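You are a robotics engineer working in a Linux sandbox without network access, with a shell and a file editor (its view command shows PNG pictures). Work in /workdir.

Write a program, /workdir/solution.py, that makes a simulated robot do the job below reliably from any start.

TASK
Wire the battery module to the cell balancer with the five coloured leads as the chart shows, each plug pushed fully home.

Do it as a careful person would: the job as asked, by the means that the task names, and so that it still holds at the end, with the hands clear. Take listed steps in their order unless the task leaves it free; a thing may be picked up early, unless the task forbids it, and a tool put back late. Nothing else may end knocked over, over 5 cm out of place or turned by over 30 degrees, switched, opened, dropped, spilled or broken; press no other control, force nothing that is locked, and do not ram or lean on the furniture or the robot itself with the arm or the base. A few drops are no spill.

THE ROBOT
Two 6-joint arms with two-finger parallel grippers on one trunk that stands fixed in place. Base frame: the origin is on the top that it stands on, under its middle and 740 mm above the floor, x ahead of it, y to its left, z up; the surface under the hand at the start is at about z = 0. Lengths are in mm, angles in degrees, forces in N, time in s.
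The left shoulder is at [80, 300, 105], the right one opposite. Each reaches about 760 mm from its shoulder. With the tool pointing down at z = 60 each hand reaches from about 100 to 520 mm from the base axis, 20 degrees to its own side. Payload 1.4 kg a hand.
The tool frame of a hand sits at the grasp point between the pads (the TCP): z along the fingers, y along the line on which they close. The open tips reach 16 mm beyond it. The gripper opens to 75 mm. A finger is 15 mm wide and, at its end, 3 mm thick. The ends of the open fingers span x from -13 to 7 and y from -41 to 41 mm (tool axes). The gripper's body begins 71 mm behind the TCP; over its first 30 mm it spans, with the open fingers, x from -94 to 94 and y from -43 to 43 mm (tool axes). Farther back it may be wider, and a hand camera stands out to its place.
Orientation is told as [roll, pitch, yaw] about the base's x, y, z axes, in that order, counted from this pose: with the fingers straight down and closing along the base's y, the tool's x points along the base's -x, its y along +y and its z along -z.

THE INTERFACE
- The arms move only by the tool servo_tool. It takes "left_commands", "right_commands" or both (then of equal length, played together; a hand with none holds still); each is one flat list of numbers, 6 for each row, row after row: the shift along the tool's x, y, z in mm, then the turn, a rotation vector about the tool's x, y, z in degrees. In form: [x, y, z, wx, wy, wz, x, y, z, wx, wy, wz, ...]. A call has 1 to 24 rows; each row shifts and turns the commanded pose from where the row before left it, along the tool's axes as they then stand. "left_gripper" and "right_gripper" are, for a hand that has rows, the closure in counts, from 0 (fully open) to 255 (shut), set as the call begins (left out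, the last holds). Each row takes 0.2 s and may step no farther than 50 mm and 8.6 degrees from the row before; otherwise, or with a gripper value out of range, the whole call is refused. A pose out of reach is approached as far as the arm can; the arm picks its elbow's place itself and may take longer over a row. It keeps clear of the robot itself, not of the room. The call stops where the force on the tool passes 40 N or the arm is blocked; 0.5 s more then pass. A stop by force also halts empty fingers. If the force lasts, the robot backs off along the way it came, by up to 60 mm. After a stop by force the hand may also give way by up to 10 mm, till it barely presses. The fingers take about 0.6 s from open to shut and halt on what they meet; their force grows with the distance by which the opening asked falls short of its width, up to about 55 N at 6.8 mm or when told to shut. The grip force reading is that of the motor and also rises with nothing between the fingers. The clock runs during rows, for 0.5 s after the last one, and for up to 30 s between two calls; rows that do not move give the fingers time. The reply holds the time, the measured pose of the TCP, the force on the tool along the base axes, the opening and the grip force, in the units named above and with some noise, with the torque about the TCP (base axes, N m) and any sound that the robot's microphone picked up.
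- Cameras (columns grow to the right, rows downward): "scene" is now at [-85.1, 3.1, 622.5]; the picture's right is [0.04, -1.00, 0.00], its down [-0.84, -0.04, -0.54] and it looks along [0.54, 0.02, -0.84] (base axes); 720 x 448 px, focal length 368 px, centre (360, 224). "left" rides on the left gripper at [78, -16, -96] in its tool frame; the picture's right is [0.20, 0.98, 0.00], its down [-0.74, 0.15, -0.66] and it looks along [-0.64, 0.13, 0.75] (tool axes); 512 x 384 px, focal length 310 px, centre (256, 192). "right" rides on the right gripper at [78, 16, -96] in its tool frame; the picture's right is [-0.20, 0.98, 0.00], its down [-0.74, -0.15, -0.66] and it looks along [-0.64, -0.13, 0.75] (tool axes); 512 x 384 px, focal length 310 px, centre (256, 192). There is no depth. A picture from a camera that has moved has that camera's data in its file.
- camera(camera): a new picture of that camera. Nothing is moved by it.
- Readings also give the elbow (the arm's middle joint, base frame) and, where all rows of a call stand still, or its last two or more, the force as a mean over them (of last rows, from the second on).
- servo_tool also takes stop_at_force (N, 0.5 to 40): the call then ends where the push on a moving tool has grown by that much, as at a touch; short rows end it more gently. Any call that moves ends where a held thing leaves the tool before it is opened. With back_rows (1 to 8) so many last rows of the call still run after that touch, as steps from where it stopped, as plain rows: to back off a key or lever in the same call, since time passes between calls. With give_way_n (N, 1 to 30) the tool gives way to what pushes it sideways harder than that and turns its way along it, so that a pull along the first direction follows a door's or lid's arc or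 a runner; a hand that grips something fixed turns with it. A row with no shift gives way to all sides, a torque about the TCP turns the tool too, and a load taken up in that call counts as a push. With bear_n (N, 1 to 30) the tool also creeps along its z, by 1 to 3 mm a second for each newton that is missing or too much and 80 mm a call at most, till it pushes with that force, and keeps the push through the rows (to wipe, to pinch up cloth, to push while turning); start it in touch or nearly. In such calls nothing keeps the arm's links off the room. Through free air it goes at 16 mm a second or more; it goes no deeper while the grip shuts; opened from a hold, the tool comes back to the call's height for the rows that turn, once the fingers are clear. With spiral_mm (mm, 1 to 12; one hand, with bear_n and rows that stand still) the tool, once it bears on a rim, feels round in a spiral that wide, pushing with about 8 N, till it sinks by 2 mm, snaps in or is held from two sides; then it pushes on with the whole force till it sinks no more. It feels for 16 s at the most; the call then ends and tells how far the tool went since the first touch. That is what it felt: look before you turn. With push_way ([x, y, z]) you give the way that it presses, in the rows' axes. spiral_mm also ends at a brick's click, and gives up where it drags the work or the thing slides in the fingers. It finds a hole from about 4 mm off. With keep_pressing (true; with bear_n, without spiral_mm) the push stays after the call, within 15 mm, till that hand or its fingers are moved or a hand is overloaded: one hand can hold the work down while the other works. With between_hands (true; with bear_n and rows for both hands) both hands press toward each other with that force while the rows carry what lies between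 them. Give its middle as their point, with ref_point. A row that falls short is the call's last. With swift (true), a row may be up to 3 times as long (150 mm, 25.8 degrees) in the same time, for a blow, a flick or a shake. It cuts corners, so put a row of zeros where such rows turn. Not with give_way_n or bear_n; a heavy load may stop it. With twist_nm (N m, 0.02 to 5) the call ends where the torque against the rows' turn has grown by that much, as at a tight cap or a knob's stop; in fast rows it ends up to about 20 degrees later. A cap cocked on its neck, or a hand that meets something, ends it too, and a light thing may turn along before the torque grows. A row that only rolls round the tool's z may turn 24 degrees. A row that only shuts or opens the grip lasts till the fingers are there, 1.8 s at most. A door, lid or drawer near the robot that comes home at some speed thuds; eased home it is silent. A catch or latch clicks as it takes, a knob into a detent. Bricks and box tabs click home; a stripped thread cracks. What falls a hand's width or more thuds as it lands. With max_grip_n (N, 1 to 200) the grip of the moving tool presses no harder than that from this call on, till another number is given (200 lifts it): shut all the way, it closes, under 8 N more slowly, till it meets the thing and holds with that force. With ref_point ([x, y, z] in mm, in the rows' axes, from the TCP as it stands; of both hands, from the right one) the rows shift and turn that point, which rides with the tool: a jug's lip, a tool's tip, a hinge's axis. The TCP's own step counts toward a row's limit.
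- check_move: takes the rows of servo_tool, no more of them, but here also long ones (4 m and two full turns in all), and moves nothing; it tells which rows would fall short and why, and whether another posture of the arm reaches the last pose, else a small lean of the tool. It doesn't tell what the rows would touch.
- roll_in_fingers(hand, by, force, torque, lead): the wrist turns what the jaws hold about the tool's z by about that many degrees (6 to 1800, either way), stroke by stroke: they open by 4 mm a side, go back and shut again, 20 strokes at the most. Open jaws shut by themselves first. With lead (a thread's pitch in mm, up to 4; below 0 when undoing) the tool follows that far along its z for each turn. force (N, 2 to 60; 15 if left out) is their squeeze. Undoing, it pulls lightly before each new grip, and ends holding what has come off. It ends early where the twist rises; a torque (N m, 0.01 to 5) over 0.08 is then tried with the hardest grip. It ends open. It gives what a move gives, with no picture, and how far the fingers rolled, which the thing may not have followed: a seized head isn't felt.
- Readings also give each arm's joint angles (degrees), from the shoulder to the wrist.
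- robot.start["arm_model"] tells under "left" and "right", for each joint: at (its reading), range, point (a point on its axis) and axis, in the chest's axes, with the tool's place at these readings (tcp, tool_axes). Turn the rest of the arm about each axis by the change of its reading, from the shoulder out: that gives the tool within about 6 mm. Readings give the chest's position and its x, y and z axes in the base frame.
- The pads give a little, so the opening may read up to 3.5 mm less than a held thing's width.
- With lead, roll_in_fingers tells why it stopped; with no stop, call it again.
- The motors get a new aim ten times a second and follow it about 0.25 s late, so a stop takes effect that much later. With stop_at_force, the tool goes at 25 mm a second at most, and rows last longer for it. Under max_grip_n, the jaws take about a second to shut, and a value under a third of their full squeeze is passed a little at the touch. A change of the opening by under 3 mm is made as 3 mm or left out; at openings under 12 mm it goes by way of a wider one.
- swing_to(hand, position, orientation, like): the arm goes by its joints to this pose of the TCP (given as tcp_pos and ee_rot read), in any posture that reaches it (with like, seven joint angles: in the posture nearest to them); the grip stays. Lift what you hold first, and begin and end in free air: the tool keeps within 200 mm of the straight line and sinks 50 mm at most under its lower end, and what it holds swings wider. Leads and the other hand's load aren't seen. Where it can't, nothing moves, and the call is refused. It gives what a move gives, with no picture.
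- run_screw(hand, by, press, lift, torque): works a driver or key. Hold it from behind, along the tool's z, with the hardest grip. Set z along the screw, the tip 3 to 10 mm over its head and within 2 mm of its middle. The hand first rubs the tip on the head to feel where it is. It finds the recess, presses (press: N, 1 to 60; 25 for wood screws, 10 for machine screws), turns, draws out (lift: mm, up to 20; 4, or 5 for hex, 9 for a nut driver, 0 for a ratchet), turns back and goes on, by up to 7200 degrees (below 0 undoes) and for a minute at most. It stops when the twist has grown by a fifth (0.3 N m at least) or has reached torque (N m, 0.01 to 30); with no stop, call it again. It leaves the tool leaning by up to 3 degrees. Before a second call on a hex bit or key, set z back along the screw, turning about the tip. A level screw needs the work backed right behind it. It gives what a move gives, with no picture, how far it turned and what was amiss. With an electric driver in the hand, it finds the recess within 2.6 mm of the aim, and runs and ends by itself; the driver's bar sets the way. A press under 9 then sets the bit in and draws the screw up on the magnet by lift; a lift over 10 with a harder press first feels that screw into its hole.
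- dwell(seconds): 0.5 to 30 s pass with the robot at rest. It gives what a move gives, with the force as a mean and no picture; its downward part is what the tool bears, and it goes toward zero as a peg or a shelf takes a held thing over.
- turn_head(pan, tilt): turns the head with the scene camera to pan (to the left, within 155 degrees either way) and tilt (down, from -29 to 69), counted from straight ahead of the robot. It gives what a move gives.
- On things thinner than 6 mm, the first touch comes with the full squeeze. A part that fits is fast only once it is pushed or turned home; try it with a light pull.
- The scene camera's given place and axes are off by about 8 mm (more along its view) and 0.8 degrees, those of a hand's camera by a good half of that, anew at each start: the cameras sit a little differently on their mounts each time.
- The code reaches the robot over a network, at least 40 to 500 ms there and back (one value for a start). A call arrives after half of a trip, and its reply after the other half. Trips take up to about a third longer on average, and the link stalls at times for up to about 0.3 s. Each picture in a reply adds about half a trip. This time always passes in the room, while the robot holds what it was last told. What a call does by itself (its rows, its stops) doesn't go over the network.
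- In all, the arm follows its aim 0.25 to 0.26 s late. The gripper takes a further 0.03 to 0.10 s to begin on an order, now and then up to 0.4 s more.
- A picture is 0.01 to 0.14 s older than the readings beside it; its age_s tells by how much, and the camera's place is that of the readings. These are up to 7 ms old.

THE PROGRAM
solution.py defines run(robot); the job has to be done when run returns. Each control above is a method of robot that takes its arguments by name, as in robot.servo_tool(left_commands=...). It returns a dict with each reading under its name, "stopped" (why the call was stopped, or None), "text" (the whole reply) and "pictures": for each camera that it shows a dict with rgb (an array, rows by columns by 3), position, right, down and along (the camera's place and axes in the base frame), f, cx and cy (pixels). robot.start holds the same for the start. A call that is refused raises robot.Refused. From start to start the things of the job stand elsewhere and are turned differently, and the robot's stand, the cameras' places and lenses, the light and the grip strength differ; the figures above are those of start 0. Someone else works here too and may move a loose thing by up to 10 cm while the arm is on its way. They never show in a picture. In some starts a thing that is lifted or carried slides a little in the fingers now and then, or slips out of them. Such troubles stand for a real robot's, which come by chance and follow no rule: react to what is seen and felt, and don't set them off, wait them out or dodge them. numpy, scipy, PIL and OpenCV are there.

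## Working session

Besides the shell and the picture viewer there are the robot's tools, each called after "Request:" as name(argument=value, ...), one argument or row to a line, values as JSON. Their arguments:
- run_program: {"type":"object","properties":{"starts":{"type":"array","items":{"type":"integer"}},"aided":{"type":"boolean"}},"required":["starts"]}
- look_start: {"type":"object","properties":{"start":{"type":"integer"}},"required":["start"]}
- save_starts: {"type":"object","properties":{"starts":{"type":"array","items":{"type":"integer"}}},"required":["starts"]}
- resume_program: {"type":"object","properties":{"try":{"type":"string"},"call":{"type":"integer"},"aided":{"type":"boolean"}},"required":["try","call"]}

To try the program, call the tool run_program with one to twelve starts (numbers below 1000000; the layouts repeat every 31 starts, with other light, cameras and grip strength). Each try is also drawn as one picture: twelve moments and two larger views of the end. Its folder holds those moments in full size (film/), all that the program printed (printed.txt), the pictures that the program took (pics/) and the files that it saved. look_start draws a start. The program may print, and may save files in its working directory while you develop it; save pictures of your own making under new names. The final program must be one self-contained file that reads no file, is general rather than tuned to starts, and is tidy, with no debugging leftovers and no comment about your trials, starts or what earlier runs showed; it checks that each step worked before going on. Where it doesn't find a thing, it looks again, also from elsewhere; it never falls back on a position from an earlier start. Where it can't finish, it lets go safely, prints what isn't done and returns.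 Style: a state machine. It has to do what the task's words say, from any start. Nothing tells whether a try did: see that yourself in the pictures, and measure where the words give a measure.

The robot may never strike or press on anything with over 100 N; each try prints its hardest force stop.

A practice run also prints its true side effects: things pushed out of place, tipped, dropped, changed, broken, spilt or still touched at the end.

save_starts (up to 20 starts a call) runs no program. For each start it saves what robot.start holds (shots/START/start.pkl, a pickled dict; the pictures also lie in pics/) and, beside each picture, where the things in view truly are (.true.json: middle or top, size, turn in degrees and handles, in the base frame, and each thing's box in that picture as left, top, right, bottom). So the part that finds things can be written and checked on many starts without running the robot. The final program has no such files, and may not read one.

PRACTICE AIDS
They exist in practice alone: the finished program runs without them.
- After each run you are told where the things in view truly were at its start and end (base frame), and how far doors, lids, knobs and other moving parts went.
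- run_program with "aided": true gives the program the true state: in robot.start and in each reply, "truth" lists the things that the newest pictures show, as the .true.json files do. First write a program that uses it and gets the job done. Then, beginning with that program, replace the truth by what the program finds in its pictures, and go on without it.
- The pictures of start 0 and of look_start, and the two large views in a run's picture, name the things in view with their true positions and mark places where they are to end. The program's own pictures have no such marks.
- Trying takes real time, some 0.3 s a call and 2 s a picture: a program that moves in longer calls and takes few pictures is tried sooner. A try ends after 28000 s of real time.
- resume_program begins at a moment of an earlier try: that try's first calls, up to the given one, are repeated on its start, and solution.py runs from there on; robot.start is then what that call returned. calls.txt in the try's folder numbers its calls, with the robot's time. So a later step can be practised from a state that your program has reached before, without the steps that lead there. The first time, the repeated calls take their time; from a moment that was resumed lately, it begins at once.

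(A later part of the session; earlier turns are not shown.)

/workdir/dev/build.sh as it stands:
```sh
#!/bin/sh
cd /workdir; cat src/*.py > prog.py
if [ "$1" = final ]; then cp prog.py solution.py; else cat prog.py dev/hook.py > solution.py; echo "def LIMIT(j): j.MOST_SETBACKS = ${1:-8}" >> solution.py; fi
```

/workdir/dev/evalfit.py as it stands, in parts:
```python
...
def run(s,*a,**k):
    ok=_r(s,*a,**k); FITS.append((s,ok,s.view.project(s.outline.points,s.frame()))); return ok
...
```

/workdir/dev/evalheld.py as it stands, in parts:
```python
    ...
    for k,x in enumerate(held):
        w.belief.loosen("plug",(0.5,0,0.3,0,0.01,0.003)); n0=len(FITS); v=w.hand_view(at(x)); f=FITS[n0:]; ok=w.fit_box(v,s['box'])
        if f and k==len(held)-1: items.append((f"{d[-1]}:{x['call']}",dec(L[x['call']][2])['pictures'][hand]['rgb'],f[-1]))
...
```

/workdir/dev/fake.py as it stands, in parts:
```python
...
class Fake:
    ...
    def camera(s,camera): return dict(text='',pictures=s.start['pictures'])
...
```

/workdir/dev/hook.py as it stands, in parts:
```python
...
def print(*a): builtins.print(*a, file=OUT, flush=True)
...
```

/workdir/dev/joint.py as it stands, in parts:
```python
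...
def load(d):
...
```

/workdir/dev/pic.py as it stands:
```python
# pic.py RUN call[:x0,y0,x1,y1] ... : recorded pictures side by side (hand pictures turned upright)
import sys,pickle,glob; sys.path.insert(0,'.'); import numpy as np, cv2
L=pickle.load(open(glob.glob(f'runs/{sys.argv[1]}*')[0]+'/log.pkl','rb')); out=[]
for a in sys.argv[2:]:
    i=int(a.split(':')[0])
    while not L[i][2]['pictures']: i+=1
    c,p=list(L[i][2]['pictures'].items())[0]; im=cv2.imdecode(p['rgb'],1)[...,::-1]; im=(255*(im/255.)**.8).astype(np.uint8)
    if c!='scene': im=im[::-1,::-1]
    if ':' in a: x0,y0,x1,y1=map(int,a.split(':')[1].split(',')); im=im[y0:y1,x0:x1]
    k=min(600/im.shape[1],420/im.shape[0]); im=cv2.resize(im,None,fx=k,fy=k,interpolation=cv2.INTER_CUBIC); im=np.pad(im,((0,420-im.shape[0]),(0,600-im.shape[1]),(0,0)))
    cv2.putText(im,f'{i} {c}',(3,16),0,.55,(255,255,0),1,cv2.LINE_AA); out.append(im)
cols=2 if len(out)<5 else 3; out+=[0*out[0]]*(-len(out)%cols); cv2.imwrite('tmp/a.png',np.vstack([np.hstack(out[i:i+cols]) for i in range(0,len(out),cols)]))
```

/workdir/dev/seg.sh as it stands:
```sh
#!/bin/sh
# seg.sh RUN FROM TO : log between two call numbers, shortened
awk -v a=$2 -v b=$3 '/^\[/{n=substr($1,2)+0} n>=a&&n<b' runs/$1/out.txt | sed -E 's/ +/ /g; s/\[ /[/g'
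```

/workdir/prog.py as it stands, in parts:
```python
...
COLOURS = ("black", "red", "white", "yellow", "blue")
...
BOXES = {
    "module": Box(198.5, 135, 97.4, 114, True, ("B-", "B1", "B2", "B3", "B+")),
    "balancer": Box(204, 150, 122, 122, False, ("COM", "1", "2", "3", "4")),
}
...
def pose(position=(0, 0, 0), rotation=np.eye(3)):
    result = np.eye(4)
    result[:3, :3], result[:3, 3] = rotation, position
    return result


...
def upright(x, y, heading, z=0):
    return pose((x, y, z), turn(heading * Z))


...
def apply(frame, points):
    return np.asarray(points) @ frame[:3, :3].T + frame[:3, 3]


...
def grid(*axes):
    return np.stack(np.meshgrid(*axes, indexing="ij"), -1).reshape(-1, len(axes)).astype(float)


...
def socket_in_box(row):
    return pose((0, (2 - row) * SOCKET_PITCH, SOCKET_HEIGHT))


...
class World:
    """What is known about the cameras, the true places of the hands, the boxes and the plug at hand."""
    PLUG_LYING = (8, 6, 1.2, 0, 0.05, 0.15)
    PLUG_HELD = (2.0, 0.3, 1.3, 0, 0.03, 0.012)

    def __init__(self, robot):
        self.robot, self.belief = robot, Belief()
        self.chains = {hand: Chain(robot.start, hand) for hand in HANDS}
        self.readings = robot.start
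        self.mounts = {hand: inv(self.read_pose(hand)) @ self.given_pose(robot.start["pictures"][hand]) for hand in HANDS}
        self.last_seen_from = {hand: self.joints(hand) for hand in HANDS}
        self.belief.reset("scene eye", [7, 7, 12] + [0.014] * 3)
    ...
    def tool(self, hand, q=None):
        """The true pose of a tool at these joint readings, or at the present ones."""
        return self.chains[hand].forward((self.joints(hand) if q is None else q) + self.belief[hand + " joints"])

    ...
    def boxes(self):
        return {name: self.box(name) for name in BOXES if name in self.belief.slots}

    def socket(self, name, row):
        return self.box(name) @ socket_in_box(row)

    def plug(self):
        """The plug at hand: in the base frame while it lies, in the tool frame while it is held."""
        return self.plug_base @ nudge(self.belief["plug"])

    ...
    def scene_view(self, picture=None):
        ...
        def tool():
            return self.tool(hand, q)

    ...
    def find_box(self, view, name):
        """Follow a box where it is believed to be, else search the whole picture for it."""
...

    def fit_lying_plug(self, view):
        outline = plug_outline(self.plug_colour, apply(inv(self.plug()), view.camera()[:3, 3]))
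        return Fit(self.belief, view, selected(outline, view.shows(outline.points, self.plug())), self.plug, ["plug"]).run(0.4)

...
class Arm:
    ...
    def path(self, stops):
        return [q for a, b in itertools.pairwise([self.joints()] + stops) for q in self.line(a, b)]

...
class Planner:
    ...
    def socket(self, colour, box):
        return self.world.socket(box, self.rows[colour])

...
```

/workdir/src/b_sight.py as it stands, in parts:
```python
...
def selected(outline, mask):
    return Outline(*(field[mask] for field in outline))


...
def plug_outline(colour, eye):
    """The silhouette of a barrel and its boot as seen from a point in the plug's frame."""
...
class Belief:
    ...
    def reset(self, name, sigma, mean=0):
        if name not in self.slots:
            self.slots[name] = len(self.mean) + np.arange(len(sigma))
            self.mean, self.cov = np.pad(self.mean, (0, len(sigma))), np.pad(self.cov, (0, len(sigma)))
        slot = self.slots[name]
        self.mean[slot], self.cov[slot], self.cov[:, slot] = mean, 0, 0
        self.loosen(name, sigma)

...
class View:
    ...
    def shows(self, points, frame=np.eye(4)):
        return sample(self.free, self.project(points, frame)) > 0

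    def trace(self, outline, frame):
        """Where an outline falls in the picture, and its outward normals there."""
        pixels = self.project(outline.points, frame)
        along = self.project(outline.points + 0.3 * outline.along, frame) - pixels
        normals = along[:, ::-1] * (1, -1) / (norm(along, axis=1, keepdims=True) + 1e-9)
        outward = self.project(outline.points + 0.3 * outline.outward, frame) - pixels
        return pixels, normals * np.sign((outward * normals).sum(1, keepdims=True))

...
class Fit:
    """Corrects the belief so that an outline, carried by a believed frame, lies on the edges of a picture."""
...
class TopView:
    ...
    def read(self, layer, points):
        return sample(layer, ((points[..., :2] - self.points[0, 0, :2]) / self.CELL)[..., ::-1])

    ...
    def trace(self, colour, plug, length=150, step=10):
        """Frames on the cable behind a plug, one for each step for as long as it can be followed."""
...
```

View /workdir/tmp/a.png

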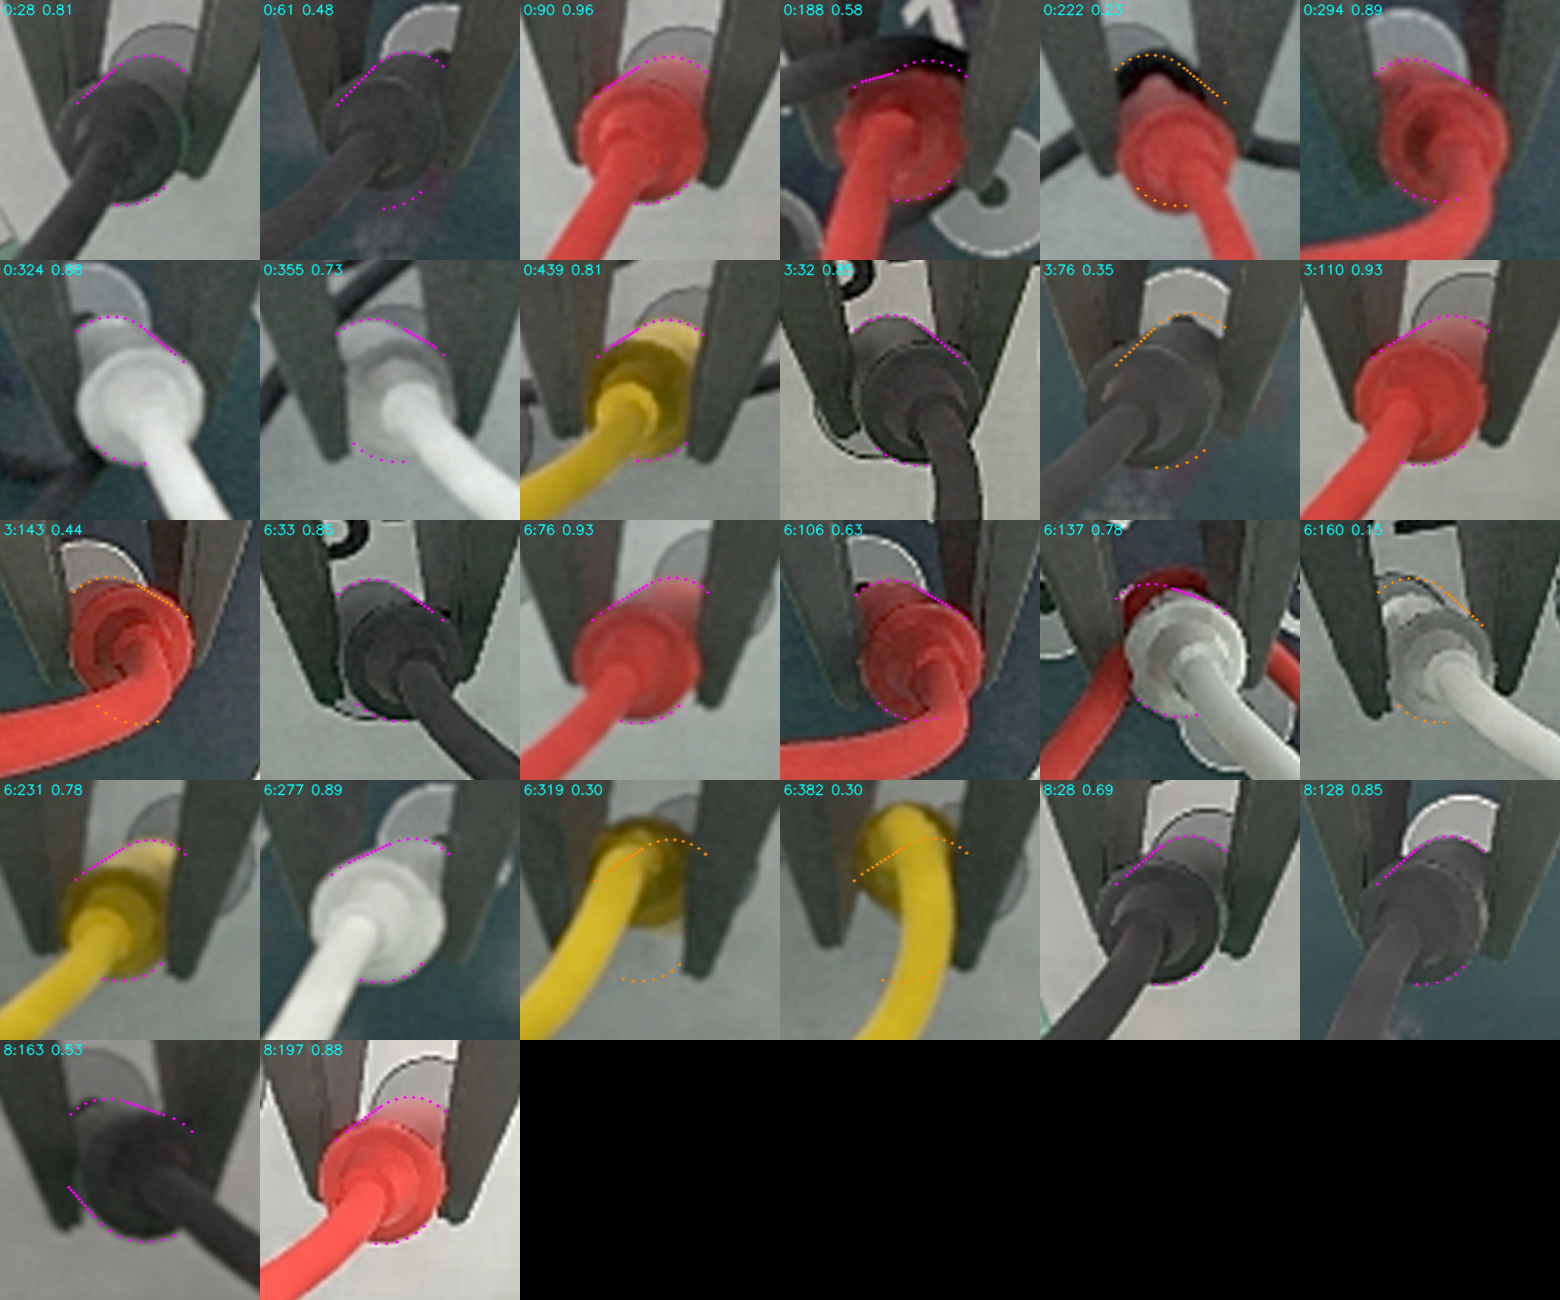

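```bash
cd /workdir && python3 - <<'E'
import sys; sys.path.insert(0,'dev'); from ed import *
s=open(C).read(); i=s.index("    def fit_lying_plug"); open(C,'w').write(s[:i]+'''    def fit_plug(self, view, frame, wanted, least_hits):
        """Fit the plug at hand. Gloss and blur change how thick it looks, so its girth is fitted too."""
        belief = self.belief
        belief.reset("girth", [0.04])
        outline = plug_outline(self.plug_colour, apply(inv(frame()), view.camera()[:3, 3]))
        return Fit(belief, view, selected(outline, wanted(outline)), lambda: frame() * (1 + belief["girth"] * np.array([0, 1, 1, 0])),
                   ["plug", "girth"]).run(least_hits)

    def fit_lying_plug(self, view):
        return self.fit_plug(view, self.plug, lambda outline: view.shows(outline.points, self.plug()), 0.55)

    def fit_held_plug(self, view):
        def frame():
            return view.tool() @ self.plug()

        return self.fit_plug(view, frame, lambda outline: np.abs(view.trace(outline, frame())[1][:, 1]) > 0.6, 0.55)

''')
sub(C,("PLUG_LYING = (8, 6, 1.2, 0, 0.05, 0.15)","PLUG_LYING = (8, 6, 0.6, 0, 0.03, 0.15)"),("PLUG_HELD = (2.0, 0.3, 1.3, 0, 0.03, 0.012)","PLUG_HELD = (1.2, 0.15, 0.8, 0, 0.025, 0.005)"))
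sub('dev/evalheld.py',("(0.5,0,0.3,0,0.01,0.003)","(0.3,0,0.2,0,0.008,0.001)"))
E
sh dev/build.sh; python3 dev/evalfit.py 013 | sed -E 's/ +/ /g; s/\[ /[/g' | grep -vE "^6:(148|219|294|307|369)|^0:2[4-6]" | cut -d' ' -f1-4,9-;  python3 dev/evalheld.py 013 | sed -E 's/ +/ /g; s/\[ /[/g; s/guess\[([^ ]*) [^]]*\]/g\1/'
```

```text
0: 16 bla 1 -0.0] 0.1 ok 0.98 [-0.0 0.8 0.0] 0.3
0: 49 bla 2 0.0] 0.5 REJ 0.36 [0.3 -1.1 0.0] 0.5
0: 78 red 2 -0.2] 0.2 ok 0.98 [-0.3 0.4 -0.2] 0.3
0:180 red 2 ok 0.2 ok 0.96 [-0.3 0.0 -0.0] 0.2
0:207 red 2 ok 0.6 ok 0.78 [-0.9 0.3 0.2] 0.1
0:282 red 1 ok 0.4 ok 0.96 [-0.1 -0.1 -0.2] 0.2
0:312 whi 2 ok -0.2 ok 0.84 [-0.3 -0.5 -0.4] -0.2
0:342 whi 2 ok -0.5 ok 1.00 [-0.6 -0.4 -0.8] -0.5
0:429 yel 0 ok -0.5 ok 0.98 [-0.2 4.7 -0.3] -0.3
0:449 yel 1 ok 0.4
3: 17 bla 2 -0.3] 0.0 ok 0.98 [-0.5 -0.3 -0.5] -0.2
3: 64 bla 2 -0.0] -0.3 ok 0.96 [-0.1 0.0 0.0] -0.1
3: 97 red 2 -0.2] -0.2 ok 0.96 [-0.4 0.0 -0.3] -0.0
3:128 red 2 ok -0.5 ok 0.96 [0.1 0.1 -0.4] -0.7
6: 17 bla 2 -0.1] 0.8 ok 0.98 [-5.1 -2.8 0.1] 0.9
6: 64 red 2 -0.1] 0.9 ok 0.96 [-1.4 -0.9 -0.2] 0.9
6: 94 red 2 -0.2] 0.7 ok 0.94 [-1.9 -1.7 -0.1] 0.7
6:124 whi 1 ok 0.5 ok 0.96 [-0.0 -0.0 -0.2] 0.3
6:261 whi 1 ok 0.8 ok 0.76 [1.1 -2.2 -0.4] -1.1
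8: 16 bla 1 -0.0] -0.8 ok 0.96 [-3.1 -0.5 0.4] -0.8
8:116 bla 2 ok 0.3 ok 0.96 [-0.1 -0.5 0.1] 0.2
8:148 bla 1 ok 1.2 ok 0.98 [-0.5 -0.6 0.4] 0.7
8:183 red 1 ok 0.5 ok 0.98 [-1.4 -0.3 -0.2] 0.5
black [-0.5 -0.5 0.1]
red [-0.4 0.0 -0.2]
white [-0.2 -0.4 -0.4]
0: 24 bla lm g-4.3 +B +B +B true[-3.9 -0.1 0.5][0.0 -0.2] bel[-3.1 0.0 -0.1][-0.4 -0.1] tip[0.8 0.5 -0.3]
0: 57 bla lb g-3.4 -B -B -B true[-4.0 -0.1 -0.1][0.6 -0.9] bel[-3.4 0.0 -0.0][0.0 0.0] tip[0.6 0.3 0.3]
0: 86 red lm g-0.6 +B +B +B true[0.4 -0.7 0.0][0.7 0.5] bel[-0.3 -0.0 0.1][1.1 -0.2] tip[-0.6 0.5 0.1]
0:188 red lb g2.7 +B true[3.2 -0.9 -0.4][3.5 -3.1] bel[2.5 -0.0 -1.1][3.9 -0.1] tip[-0.7 2.2 -0.1]
0:218 red rm g-2.7 -B -B -B true[2.4 -0.3 -2.6][0.8 1.2] bel[-2.7 0.0 0.0][0.0 0.0] tip[-5.2 0.0 2.8]
0:290 red rb g0.0 +B +B +B true[1.0 -0.3 0.6][1.6 -0.2] bel[0.9 0.1 0.3][2.1 0.1] tip[-0.1 0.1 -0.6]
0:320 whi rb g0.1 +B +B +B true[-1.3 -0.3 0.6][-0.9 0.1] bel[0.4 -0.0 0.5][-0.1 0.0] tip[1.7 0.2 -0.4]
0:351 whi rm g3.2 -B +B +B true[5.7 -0.6 0.8][1.5 0.4] bel[3.8 -0.1 0.7][2.5 0.0] tip[-1.9 0.4 -0.4]
0:437 yel lm g8.3 +B +B true[10.7 -0.3 -0.4][0.3 -0.3] bel[8.9 -0.1 -0.0][1.3 -0.0] tip[-1.8 0.3 0.1]
3: 28 bla rm g-5.2 +B +B +B true[-5.0 -0.0 1.0][-1.2 -0.9] bel[-5.9 -0.1 0.4][1.1 0.2] tip[-0.9 0.3 -1.3]
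3: 72 bla lb g-7.0 -B +B -B true[-9.9 -0.7 1.3][1.2 -1.0] bel[-7.1 0.0 -0.0][-1.7 0.1] tip[2.8 1.1 -0.3]
3:106 red lm g-2.6 +B +B +B true[-2.1 0.2 0.1][0.6 -0.7] bel[-2.0 -0.0 0.4][0.6 -0.2] tip[0.1 -0.0 0.3]
3:139 red rb g-2.1 -B -B -B true[-1.7 -0.3 -1.6][3.2 -1.2] bel[-2.1 0.0 -0.0][0.0 0.0] tip[-0.6 2.0 1.8]
6: 29 bla rm g-1.5 +B +B +B true[-1.9 -1.1 0.6][-0.0 1.0] bel[-1.1 -0.0 0.5][0.2 -0.1] tip[0.8 0.7 -0.2]
6: 72 red lm g0.3 +B +B +B true[2.0 -1.0 0.0][-0.9 0.6] bel[0.6 0.0 0.2][0.2 -0.0] tip[-1.4 0.8 -0.1]
6:102 red rb g0.1 +B +B +B true[-0.9 -0.2 0.6][-0.5 -0.9] bel[0.7 -0.0 0.6][0.5 0.0] tip[1.5 0.2 -0.5]
6:133 whi rb g-1.2 +B +B +B true[-0.5 -0.8 1.0][0.1 -0.6] bel[-0.1 0.1 0.6][2.3 0.1] tip[0.4 0.2 -1.5]
6:156 whi rm g0.8 -B -B +B true[5.0 -1.5 0.2][0.7 0.6] bel[1.6 0.0 0.7][2.2 0.1] tip[-3.4 1.4 0.1]
6:227 yel lm g4.7 +B +B +B true[8.0 -0.0 0.1][0.2 0.1] bel[5.8 -0.0 0.4][0.1 0.1] tip[-2.2 0.0 0.4]
6:273 whi lb g-1.8 +B +B +B true[-2.7 0.3 0.5][1.3 -0.5] bel[-2.3 0.1 -0.3][1.8 0.1] tip[0.4 -0.1 -1.0]
6:315 yel lm g8.5 -B -B -B true[9.3 1.9 0.1][10.6 11.1] bel[8.5 0.0 -0.0][0.0 0.0] tip[-1.8 -5.2 2.9]
6:378 yel lm g2.5 -B -B -B true[4.4 7.1 -0.8][13.1 48.8] bel[2.5 0.0 0.0][0.0 0.0] tip[-13.2 -16.8 1.9]
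8: 24 bla lm g-1.6 +B +B +B true[-3.9 -0.1 0.6][1.2 1.0] bel[-1.2 0.0 -0.3][-0.2 0.0] tip[2.7 0.1 -0.3]
8:124 bla lb g-2.8 -B +B +B true[-4.5 -0.8 1.5][0.7 0.3] bel[-1.7 0.1 0.5][-1.1 0.2] tip[2.7 0.8 -0.4]
8:159 bla rm g-4.2 -B -B +B true[-3.1 0.7 -0.7][3.6 0.4] bel[-3.9 0.0 0.0][3.7 0.2] tip[-0.8 -0.7 0.6]
8:193 red lm g-0.5 +B +B +B true[-1.2 -0.3 0.3][0.4 -0.3] bel[0.3 -0.0 0.2][0.3 0.1] tip[1.5 0.4 -0.1]
black [0.8 0.4 -0.3] [1.4 0.5 0.5]
red [-0.6 0.4 -0.1] [1.9 0.8 1.1]
white [0.4 0.2 -0.4] [1.8 0.5 0.5]
yellow [-2.0 -2.6 1.2] [4.9 6.9 1.1]
```

```bash
cd /workdir && grep -E "^\[|TASK|^[a-z_]+: |!!" runs/013_start3/out.txt | tail -32 | cut -c1-220; echo; sh dev/seg.sh 013_start3 139 200 | grep -v "fit\[" | cut -c1-150 | tail -32; echo; grep -E "^\[|TASK|^[a-z_]+: |!!" runs/013_start8/out.txt | tail -12 | cut -c1-200
```

```text
[118] t=185.1 push_home
[121] t=189.0 let_go
[125] t=199.0 survey
  == TASK red (370 -60 6 h7) right balancer lean -42 cost 169
[126] t=199.0 approach
[128] t=205.1 grasp
[136] t=215.8 carry
[139] t=220.6 enter
[177] t=265.5 push_home
push_home: the plug didn't snap home
[189] t=280.1 recover
[190] t=281.8 set_down
      !! ar as the arm can: row 3 (row 3: the arm would meet the robot's body; short by 20.0 mm and 5.0 degrees)
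set_down: the arm was stopped
[191] t=283.0 recover
[192] t=284.1 withdraw
withdraw: there is no clear way
[194] t=287.3 recover
[195] t=288.9 withdraw
withdraw: there is no clear way
[196] t=290.4 recover
[197] t=291.9 withdraw
withdraw: there is no clear way
[198] t=293.4 recover
[199] t=295.0 withdraw
withdraw: there is no clear way
[200] t=296.5 recover
[201] t=298.0 withdraw
withdraw: there is no clear way
[202] t=299.5 recover
[203] t=301.0 withdraw
withdraw: there is no clear way

 push (4, 0, 0) tip [-37.5 -5.6 -25.3] true [-30.8 -3.3 -18.6] p-10 h10 F [-1.9, -2.2, -1.0] bend [-15.8 3.5]
 push (10, 0, 0) tip [-12.6 5.6 -14.5] true [-5.2 6.4 -12. ] p-5 h5 F [-3.7, -3.0, 0.8] bend [-15.1 3.4]
[177] t=265.5 push_home
 push (15, 0, 0) tip [-6.3 6.9 -13.9] true [0.8 7.9 -12.4] p-2 h6 F [-10.0, -1.1, 0.0] bend [-19.1 3. ]
 push (20, 0, 0) tip [-6. 7. -14.2] true [0.8 7.9 -12.4] p-2 h6 F [-15.4, -2.2, 0.8] bend [-23.3 3.5]
 push (24, 0, 0) tip [-5.4 4.5 -17.1] true [0.8 6.4 -15.9] p1 h7 F [-18.2, -3.4, 1.1] bend [-26.7 4. ]
 push (27, 0, 0) tip [-5.5 4.7 -17.2] true [0.7 7.8 -15.9] p1 h8 F [-17.3, -2.1, 0.9] bend [-27.5 3.9]
 push (30, 0, 0) tip [-5.5 4.9 -17.2] true [0.8 7.4 -15.9] p1 h7 F [-16.3, -4.3, 0.6] bend [-26.9 3.7]
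 push (32, 0, 0) tip [-5.5 5.2 -17.3] true [0.8 7.4 -15.9] p1 h7 F [-16.8, -5.8, 0.5] bend [-27.2 3.7]
 push (5, 0, 0) tip [-14.8 -1.9 -22.2] true [-7.4 1.3 -18.4] p-2 h9 F [2.5, 3.2, -1.3] bend [-12.8 2.5]
 push (31, 0, -3) tip [-5.4 5.1 -20.6] true [0.8 7.3 -19.4] p2 h7 F [-14.9, -3.9, 1.5] bend [-24.5 2.2]
 push (31, 3, 0) tip [-5.6 6. -20.8] true [0.8 7.3 -19.4] p2 h7 F [-16.0, -6.6, -0.4] bend [-26.9 2.2]
 push (31, -3, 0) tip [-4.2 1.4 -20.5] true [0.5 7.2 -19.4] p2 h11 F [-18.1, -4.2, -1.8] bend [-27.5 6.4]
 push (31, 0, 3) tip [-4.4 2.3 -21. ] true [0.4 7.7 -19.4] p2 h12 F [-17.2, -6.6, -2.2] bend [-27.1 5.8]
push_home: the plug didn't snap home
[189] t=280.1 recover
[190] t=281.8 set_down
 !! ar as the arm can: row 3 (row 3: the arm would meet the robot's body; short by 20.0 mm and 5.0 degrees)
set_down: the arm was stopped
[191] t=283.0 recover
[192] t=284.1 withdraw
 move n=3 at [231. -253.6 100.1] err [-7.2 -10.6 5.1] 
withdraw: there is no clear way
[194] t=287.3 recover
[195] t=288.9 withdraw
withdraw: there is no clear way
[196] t=290.4 recover
[197] t=291.9 withdraw
withdraw: there is no clear way
[198] t=293.4 recover
[199] t=295.0 withdraw
withdraw: there is no clear way

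[256] t=376.8 recover
[256] t=376.8 survey
survey: there is no clear way
[257] t=376.8 recover
[257] t=376.8 survey
survey: there is no clear way
[258] t=376.8 recover
[258] t=376.8 survey
survey: there is no clear way
[259] t=376.8 recover
[259] t=376.8 survey
survey: there is no clear way
```

```bash
cd /workdir && sh dev/seg.sh 013_start6 40 62 | grep -v "move n" | cut -c1-150 | tail -32;  sh dev/seg.sh 013_start6 133 139 | cut -c1-170; sh dev/seg.sh 013_start0 429 441 | cut -c1-170 | tail -14
```

```text
[54] t=84.5 push_home
 heard snap
 push (15, 0, 0) tip [25.9 -5. -0.8] true [16.6 -0.2 0.1] p1 h1 F [-15.9, -7.3, -3.4] bend [-6.2 9.7]
 tip [21.4 -0.1 -0.9] true [16.6 -0.2 0.1] p1 h1 w 11.0 [1.8 -0.2 -0. ] [0.4 0.3]
[56] t=87.0 let_go
[61] t=99.3 survey
 fit[62] balancer n=205 hits=0.74 ok d=[-0.2 -0.8 0.2] [-0.1 0. 0. ]
 fit[62] module n=174 hits=0.79 ok d=[0.1 -0. -0.1] [-0. -0. -0.]
 plugs black 0.88(436 -30 6 h-180) 0.78(329 130 6 h-60) 0.65(406 -26 6 h-180)
 plugs red 0.88(310 26 6 h7) 0.87(316 -44 6 h7)
 plugs white 0.90(346 -188 6 h0) 0.86(342 -118 6 h0)
 plugs yellow 0.91(428 337 6 h30) 0.82(461 273 6 h23)
 plugs blue 0.86(455 -357 6 h-23) 0.64(483 -293 6 h-23)
 == TASK red (310 26 6 h7) left module lean 0 cost 108
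[133] t=203.8 enter
 move n=4 at [346.9 -145. 57.8] err [-8.3 -42.7 9.9] tip [-29.8 -46.4 9.3] true [-30. -46.5 11.6] p-2 h-1
 fit[135] plug n=27 hits=0.52 ok d=[0.9 0.3 0.2] [0. 0.7 -0.1]
 fit[135] balancer n=140 hits=0.75 ok d=[0. 2.6 0.4] [0.4 -0.1 0.2]
 looked tip [-29.1 -48.5 8.9] true [-30. -46.5 11.6] p-2 h-1
 move n=4 at [353.2 -143. 53.6] err [-11.1 -39.9 6.1] tip [-22.4 -43.5 6.3] true [-24. -44. 6.6] p-0 h-2
 fit[137] plug n=27 hits=0.70 ok d=[-0.5 0.4 0.1] [0. -0. 0.1]
 fit[137] balancer n=141 hits=0.74 ok d=[1. 1.7 0.9] [0.5 -0.2 0. ]
 looked tip [-23.8 -44.6 5.5] true [-24. -44. 6.6] p-0 h-2
 !! stop stopped in row 5 (right hand): the force on the tool passed its limit at 40 N (the readings are from after the
enter: the arm was stopped
[138] t=209.5 recover
 fit[437] plug n=26 hits=0.42 REJ d=[0. 0. -0.] [0. 0. 0.]
 fit[437] module n=144 hits=0.65 ok d=[0.8 -0.9 -0. ] [-0.1 -0. -0.2]
 looked tip [-22.6 3.8 35. ] true [-14.3 3.3 36.1] p-1 h-0
 tip [-22.6 3.8 35. ] true [-14.3 3.3 36.1] p-1 h-0 w 10.2 [0. 0. 0.] [0. 0.]
[437] t=673.0 enter
 move n=3 at [324. 118.5 50. ] err [0.4 -0.9 1.1] tip [-21.5 -0.8 1.4] true [-11.2 0.4 2.1] p-1 h-0
 fit[439] plug n=26 hits=0.38 REJ d=[0. 0. 0.] [0. 0. 0.]
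 fit[439] module n=112 hits=0.43 REJ d=[0. 0. 0.] [0. 0. 0.]
enter: the socket isn't where it was seen
[439] t=674.9 recover
[440] t=676.4 set_down
 move n=2 at [300.3 119.4 51.5] err [0.8 0.3 1.1] 
 move n=14 at [391.3 374.9 53.3] err [-1.2 -0.6 -1.4] 
 move n=3 at [391.4 374.3 17.8] err [-1.1 -1.2 0.2] 
```

```bash
cd /workdir && python3 dev/pic.py 013_start6 121:200,80,520,300 124 133 135 && cp tmp/a.png tmp/b.png && python3 dev/pic.py 013_start3 126:200,80,520,300 128 139 143 && python3 -c "
import cv2,numpy as np
a,b=cv2.imread('tmp/b.png'),cv2.imread('tmp/a.png'); cv2.imwrite('tmp/a.png',cv2.resize(np.hstack([a,b]),None,fx=.8,fy=.8,interpolation=cv2.INTER_AREA))"; sh dev/seg.sh 013_start3 136 150 | grep -v "fit\[" | cut -c1-150 | head -16; sh dev/seg.sh 013_start6 126 133 | grep -v "fit\[" | cut -c1-150
```

```text
[136] t=215.8 carry
 move n=5 at [335. -65.8 81.2] err [-4.7 -3.5 -4.2] 
 move n=10 at [362.7 -188.3 84. ] err [3.4 4.1 1. ] 
 looked tip [-20.1 5.7 35.5] true [-21. 4.5 36. ] p-3 h-1
 tip [-20.1 5.7 35.5] true [-21. 4.5 36. ] p-3 h-1 w 10.5 [0. 0. 0.] [0. 0.]
[139] t=220.6 enter
 move n=3 at [359.1 -194.3 48.4] err [-1. -1.8 0.8] tip [-23. -1.9 0.9] true [-24. -4.5 1. ] p-3 h-1
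 looked tip [-25.4 -4.1 -0. ] true [-24. -4.5 1. ] p-3 h-1
 move n=2 at [372.3 -190.3 49.4] err [0.4 0.6 1.1] tip [-11.7 0.5 1.4] true [-11. 0. 1.6] p-2 h-2
 looked tip [-12.4 0.9 1.5] true [-11. 0. 1.6] p-2 h-2
 move n=2 at [376.1 -191.5 48. ] err [-1.4 -0.6 -0.4] tip [-8.5 -0.7 -0.1] true [-7. -2. 0.6] p-2 h-2
 move n=2 at [380.2 -190.4 48.3] err [-0.4 0.5 -0. ] tip [-4.3 0.7 0.2] true [-2. 0.5 1. ] p-3 h-1
 move n=2 at [383.2 -192.3 45.7] err [-4.3 -1.6 -2.6] tip [-1.5 -1.3 -3. ] true [-0. -1. -1.] p-3 h0
 move n=2 at [383.4 -192.8 45.8] err [-8.1 -2.2 -2.5] tip [-1.4 -1.6 -3.5] true [0.9 -1.5 -0.5] p-4 h1
 move n=2 at [383.6 -193.6 44.4] err [-10.9 -3. -3.9] tip [-1.3 -2.4 -5.3] true [0.9 -2. -2. ] p-5 h2
 push (4, 0, 0) tip [-1.1 -2.1 -5.4] true [0.9 -2. -2. ] p-5 h2 F [-13.2, -1.3, 0.8] bend [-6.4 0.2]
[130] t=199.8 carry
 move n=5 at [318. -195.9 79.1] err [7.7 -6. -5.1] 
 move n=7 at [340.8 -152.2 74.3] err [-14. -50.3 -9.9] 
 looked tip [-37.9 -60.9 20.4] true [-37.2 -57. 26.5] p-6 h0
 tip [-37.9 -60.9 20.4] true [-37.2 -57. 26.5] p-6 h0 w 11.0 [-0.7 -0.1 0.6] [1.3 0.3]
```

View /workdir/tmp/a.png

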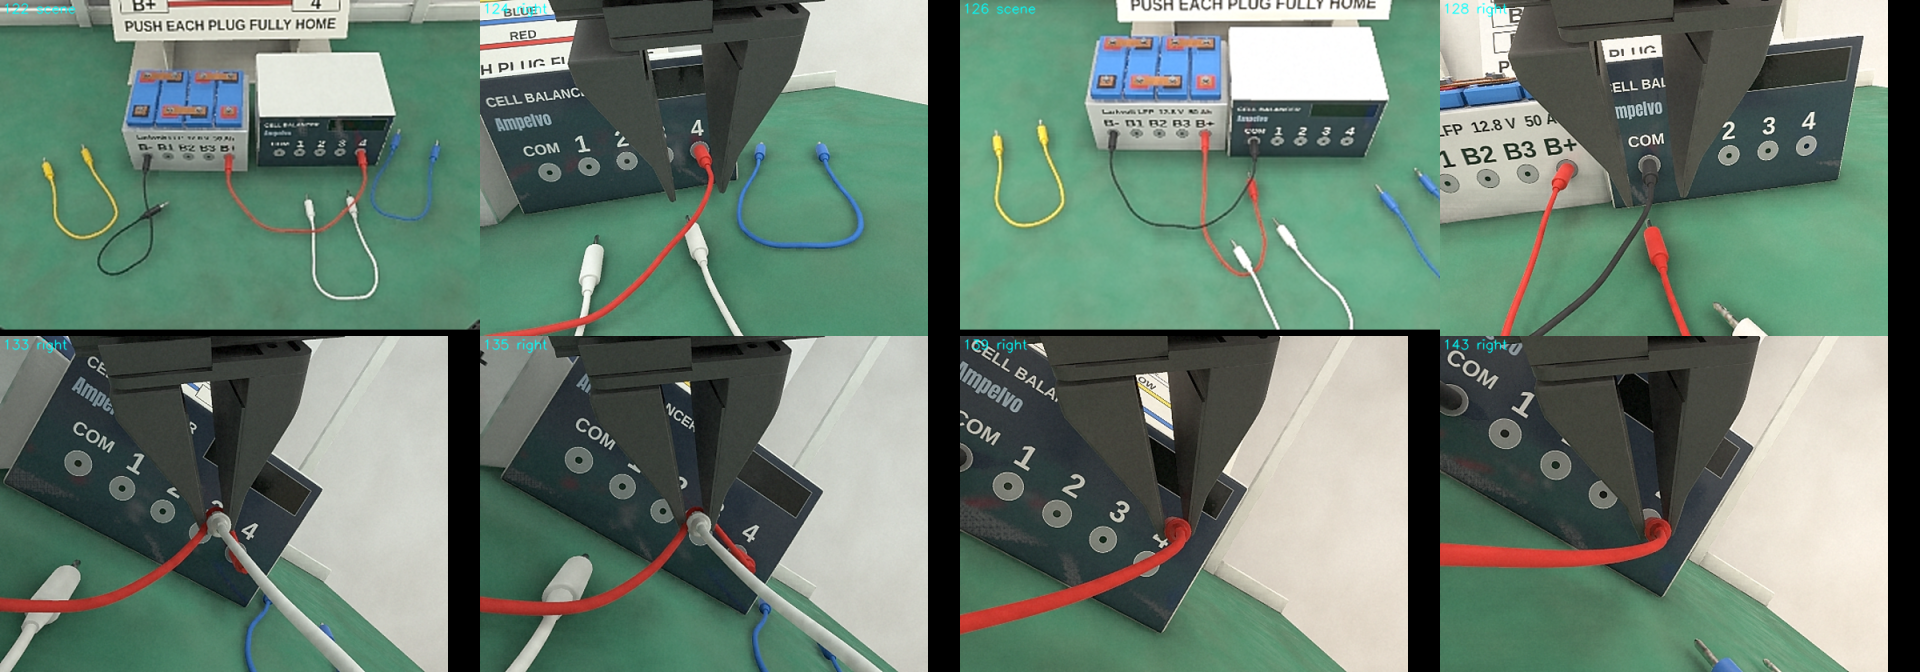

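```bash
cd /workdir && python3 - <<'E'
import sys,pickle,glob,json; sys.path.insert(0,'.')
from prog import *
for d in sorted(glob.glob('runs/013*')):
    L=pickle.load(open(d+'/log.pkl','rb')); last={}
    for n,k,r in L:
        if k.get('camera')=='scene':
            T=r['truth']; m=[t for t in T if 'module' in t['name']][0]
            for c in COLOURS:
                P=[t['centre'] for t in T if t['name']==c+' banana plug']; M=[t['centre'] for t in T if t['name']==c+' balance lead']
                if len(P)==2 and min(p[2] for p in P)>35 and c not in last and M: last[c]=1; print(d[-1],c,P,M)
rows=dict(black=0,white=1,yellow=2,blue=3,red=4)
def arch(a,b,out):
    t=np.linspace(0,1,40)[:,None]; u=a[:2,0]; v=b[:2,0]; a,b=a[:2,3]-37*u,b[:2,3]-37*v
    return (1-t)**3*a+3*t*(1-t)**2*(a-out*u)+3*t*t*(1-t)*(b-out*v)+t**3*b
for s in range(31):
    T=json.load(open(glob.glob(f'shots/{s}/*scene.true.json')[0] if glob.glob(f'shots/{s}/*scene.true.json') else glob.glob(f'shots/{s}/pics/*scene.true.json')[0]))
    T=T if isinstance(T,list) else T.get('things',T)
    r=type('R',(),{})(); r.start=pickle.load(open(f'shots/{s}/start.pkl','rb')); w=World(r); v=w.scene_view(r.start['pictures']['scene']); v.free[3:-3,3:-3]=1
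    ok=[w.find_box(v,n) for n in ('balancer','module')]
    if not all(ok): print(s,'no box'); continue
    P={c:[upright(*t['centre'][:2],radians(t['yaw']+90),6)@pose((9.5,0,0)) for t in T if t['name']==c+' banana plug'] for c in COLOURS}
    G={}
    for a in ('black','red','white'):
        A=arch(w.socket('module',rows[a]),w.socket('balancer',rows[a]),95)
        for b in ('black','red','white'):
            if a!=b: G[a[0]+'>'+b[0]]=round(min([norm(A[:,None]-apply(p,grid(np.linspace(-30,18,9),0,0))[:,:2],axis=-1).min() for p in P[b]] or [999]))
    best=max(itertools.permutations('brw'),key=lambda o:sorted(min(G[a+'>'+b],40) for a,b in itertools.combinations(o,2)))
    print(s,G,''.join(best),sorted(G[a+'>'+b] for a,b in itertools.combinations(best,2)))
E
```

```text
Traceback (most recent call last):
  File "<stdin>", line 7, in <module>
IndexError: list index out of range
```

```bash
cd /workdir && ls shots/0 shots/0/* | head -20; cat > dev/arch.py <<'E'
import sys,pickle,glob,json; sys.path.insert(0,'.')
from prog import *
for d in sorted(glob.glob('runs/013*')):
    L=pickle.load(open(d+'/log.pkl','rb')); last={}
    for n,k,r in L:
        if k.get('camera')=='scene':
            T=r['truth']
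            for c in COLOURS:
                P=[t['centre'] for t in T if t['name']==c+' banana plug']; M=[t['centre'] for t in T if t['name']==c+' balance lead']
                if len(P)==2 and min(p[2] for p in P)>35 and c not in last and M: last[c]=1; print(d[-1],c,P,M)
E
python3 dev/arch.py; sed -n 1,25p dev/plan.py
```

```text
shots/0/start.pkl

shots/0:
pics
start.pkl

shots/0/pics:
000_left.json
000_left.png
000_left.true.json
000_right.json
000_right.png
000_right.true.json
000_scene.json
000_scene.png
000_scene.true.json
0 black [[389.0, 194.0, 40.0], [360.0, -20.0, 40.0]] [[286.0, 95.0, 22.0]]
0 red [[382.0, 58.0, 40.0], [317.0, -42.0, 37.0]] [[253.0, 20.0, 13.0]]
0 white [[387.0, 159.0, 40.0], [360.0, -54.0, 40.0]] [[286.0, 58.0, 18.0]]
3 black [[425.0, 138.0, 40.0], [410.0, -70.0, 40.0]] [[327.0, 38.0, 21.0]]
6 red [[402.0, 15.0, 40.0], [410.0, -206.0, 40.0]] [[319.0, -97.0, 21.0]]
6 white [[355.0, 86.0, 40.0], [410.0, -104.0, 40.0]] [[293.0, -34.0, 19.0]]
8 black [[403.0, 147.0, 40.0], [410.0, -70.0, 40.0]] [[318.0, 34.0, 20.0]]
# offline: plan every lead in every layout from its start picture, and try the routes
import sys,pickle,json,time; sys.path.insert(0,'.')
from prog import *
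np.set_printoptions(suppress=True,precision=0,linewidth=200)
B=pickle.load(open('tmp/boxes.pkl','rb')); ROW=dict(black=0,white=1,yellow=2,blue=3,red=4)
def brief(F): return f"({F[0,3]:.0f} {F[1,3]:.0f} h{np.degrees(heading_of(F)):.0f})"
class R: pass
for s in map(int,sys.argv[1:]) if sys.argv[1:] else range(31):
    r=R(); r.start=pickle.load(open(f'shots/{s}/start.pkl','rb')); w=World(r); arms={h:Arm(w,h) for h in HANDS}
    for n,F in zip(BOXES,B[s]): w.belief.reset(n,(1,1,.01),(F[0,3],F[1,3],heading_of(F)))
    v=w.scene_view(r.start['pictures']['scene']); [w.fit_box(v,n) for n in BOXES]; top=TopView(v,w.boxes(),(60,-560),(700,560))
    P=Planner(w,arms,ROW); T=json.load(open(f'shots/{s}/pics/000_scene.true.json'))['things']; out=f'{s}: '; t0=time.time()
    for c in COLOURS:
        plugs=[(upright(*t['centre'][:2],radians(t['yaw']+90),6)@pose((9.5,0,0)),top) for t in T if t['name']==c+' banana plug']
        if len(plugs)<2: out+=f' {c}:{len(plugs)}seen'
        for k in range(2):
            t=P.next_task(c,plugs)
            if t is None: out+=f' {c} NONE'; break
            a=arms[t.hand]
            def go(q0,q1,width):
                a.joints=lambda: q0
                try: p=a.route(q1,width); g=min(a.clearance(q,width) for q in p); return f'[{g:.0f}]' if g<6 else ''
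                except Setback: return '[NOWAY]'
            if isinstance(t,Drawing): out+=f' {c} DRAW {t.hand[0]}{brief(t.place)}->{brief(t.goal)} c{t.cost:.0f}'+go(a.parked(),a.solve(shifted(t.place@t.grip,45*Z)),32); break
            S=P.socket(c,t.box); f=[f for f,l in P.ways_to_push(a,S) if l==t.lean][0]
```

```bash
cd /workdir && cat > dev/arch.py <<'E'
import sys,pickle,glob,json; sys.path.insert(0,'.')
from prog import *
rows=dict(black=0,white=1,yellow=2,blue=3,red=4); B=pickle.load(open('tmp/boxes.pkl','rb'))
def arch(a,b,out):
    t=np.linspace(0,1,40)[:,None]; u=a[:2,0]; v=b[:2,0]; a,b=a[:2,3]-37*u,b[:2,3]-37*v
    return (1-t)**3*a+3*t*(1-t)**2*(a-out*u)+3*t*t*(1-t)*(b-out*v)+t**3*b
im=np.full((6*230,6*300,3),255,np.uint8); COL=dict(black=(0,0,0),red=(0,0,255),white=(170,170,170),yellow=(0,200,230),blue=(255,80,0))
for s in range(31):
    T=json.load(open(f'shots/{s}/pics/000_scene.true.json'))['things']
    P={c:[upright(*t['centre'][:2],radians(t['yaw']+90),6)@pose((9.5,0,0)) for t in T if t['name']==c+' banana plug'] for c in COLOURS}
    px=lambda p:np.int32(np.c_[(s%6)*300+150-(p[:,1]-B[s][1][1,3]-105)*.42,(s//6)*230+215-(p[:,0]-100)*.42]*8)
    G={}
    for F,n in zip(B[s],BOXES): cv2.polylines(im,[px(apply(F,[(0,-100,0),(0,100,0),(135,100,0),(135,-100,0)]))],True,(0,120,0),1,cv2.LINE_AA,3)
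    for c in COLOURS:
        for p in P[c]: cv2.polylines(im,[px(apply(p,[(0,0,0),(-30,0,0)]))],False,COL[c],4,cv2.LINE_AA,3); cv2.polylines(im,[px(apply(p,[(18,0,0),(-60,0,0)]))],False,COL[c],1,cv2.LINE_AA,3)
    for a in ('black','red','white'):
        A=arch(*[F@socket_in_box(rows[a]) for F in B[s]],110); cv2.polylines(im,[px(A)],False,COL[a],1,cv2.LINE_AA,3)
        for b in ('black','red','white'):
            if a!=b: G[a[0]+'>'+b[0]]=round(min([norm(A[:,None]-apply(p,grid(np.linspace(-30,18,9),0,0))[:,:2],axis=-1).min() for p in P[b]] or [999]))
    best=max(itertools.permutations('brw'),key=lambda o:sorted(min(G[a+'>'+b],40) for a,b in itertools.combinations(o,2)))
    cv2.putText(im,f"{s} {''.join(best)} {sorted(G[a+'>'+b] for a,b in itertools.combinations(best,2))}",((s%6)*300+5,(s//6)*230+15),0,.45,(0,0,0),1,cv2.LINE_AA)
cv2.imwrite('tmp/a.png',im)
E
python3 dev/arch.py
```

```text
(no output)
```

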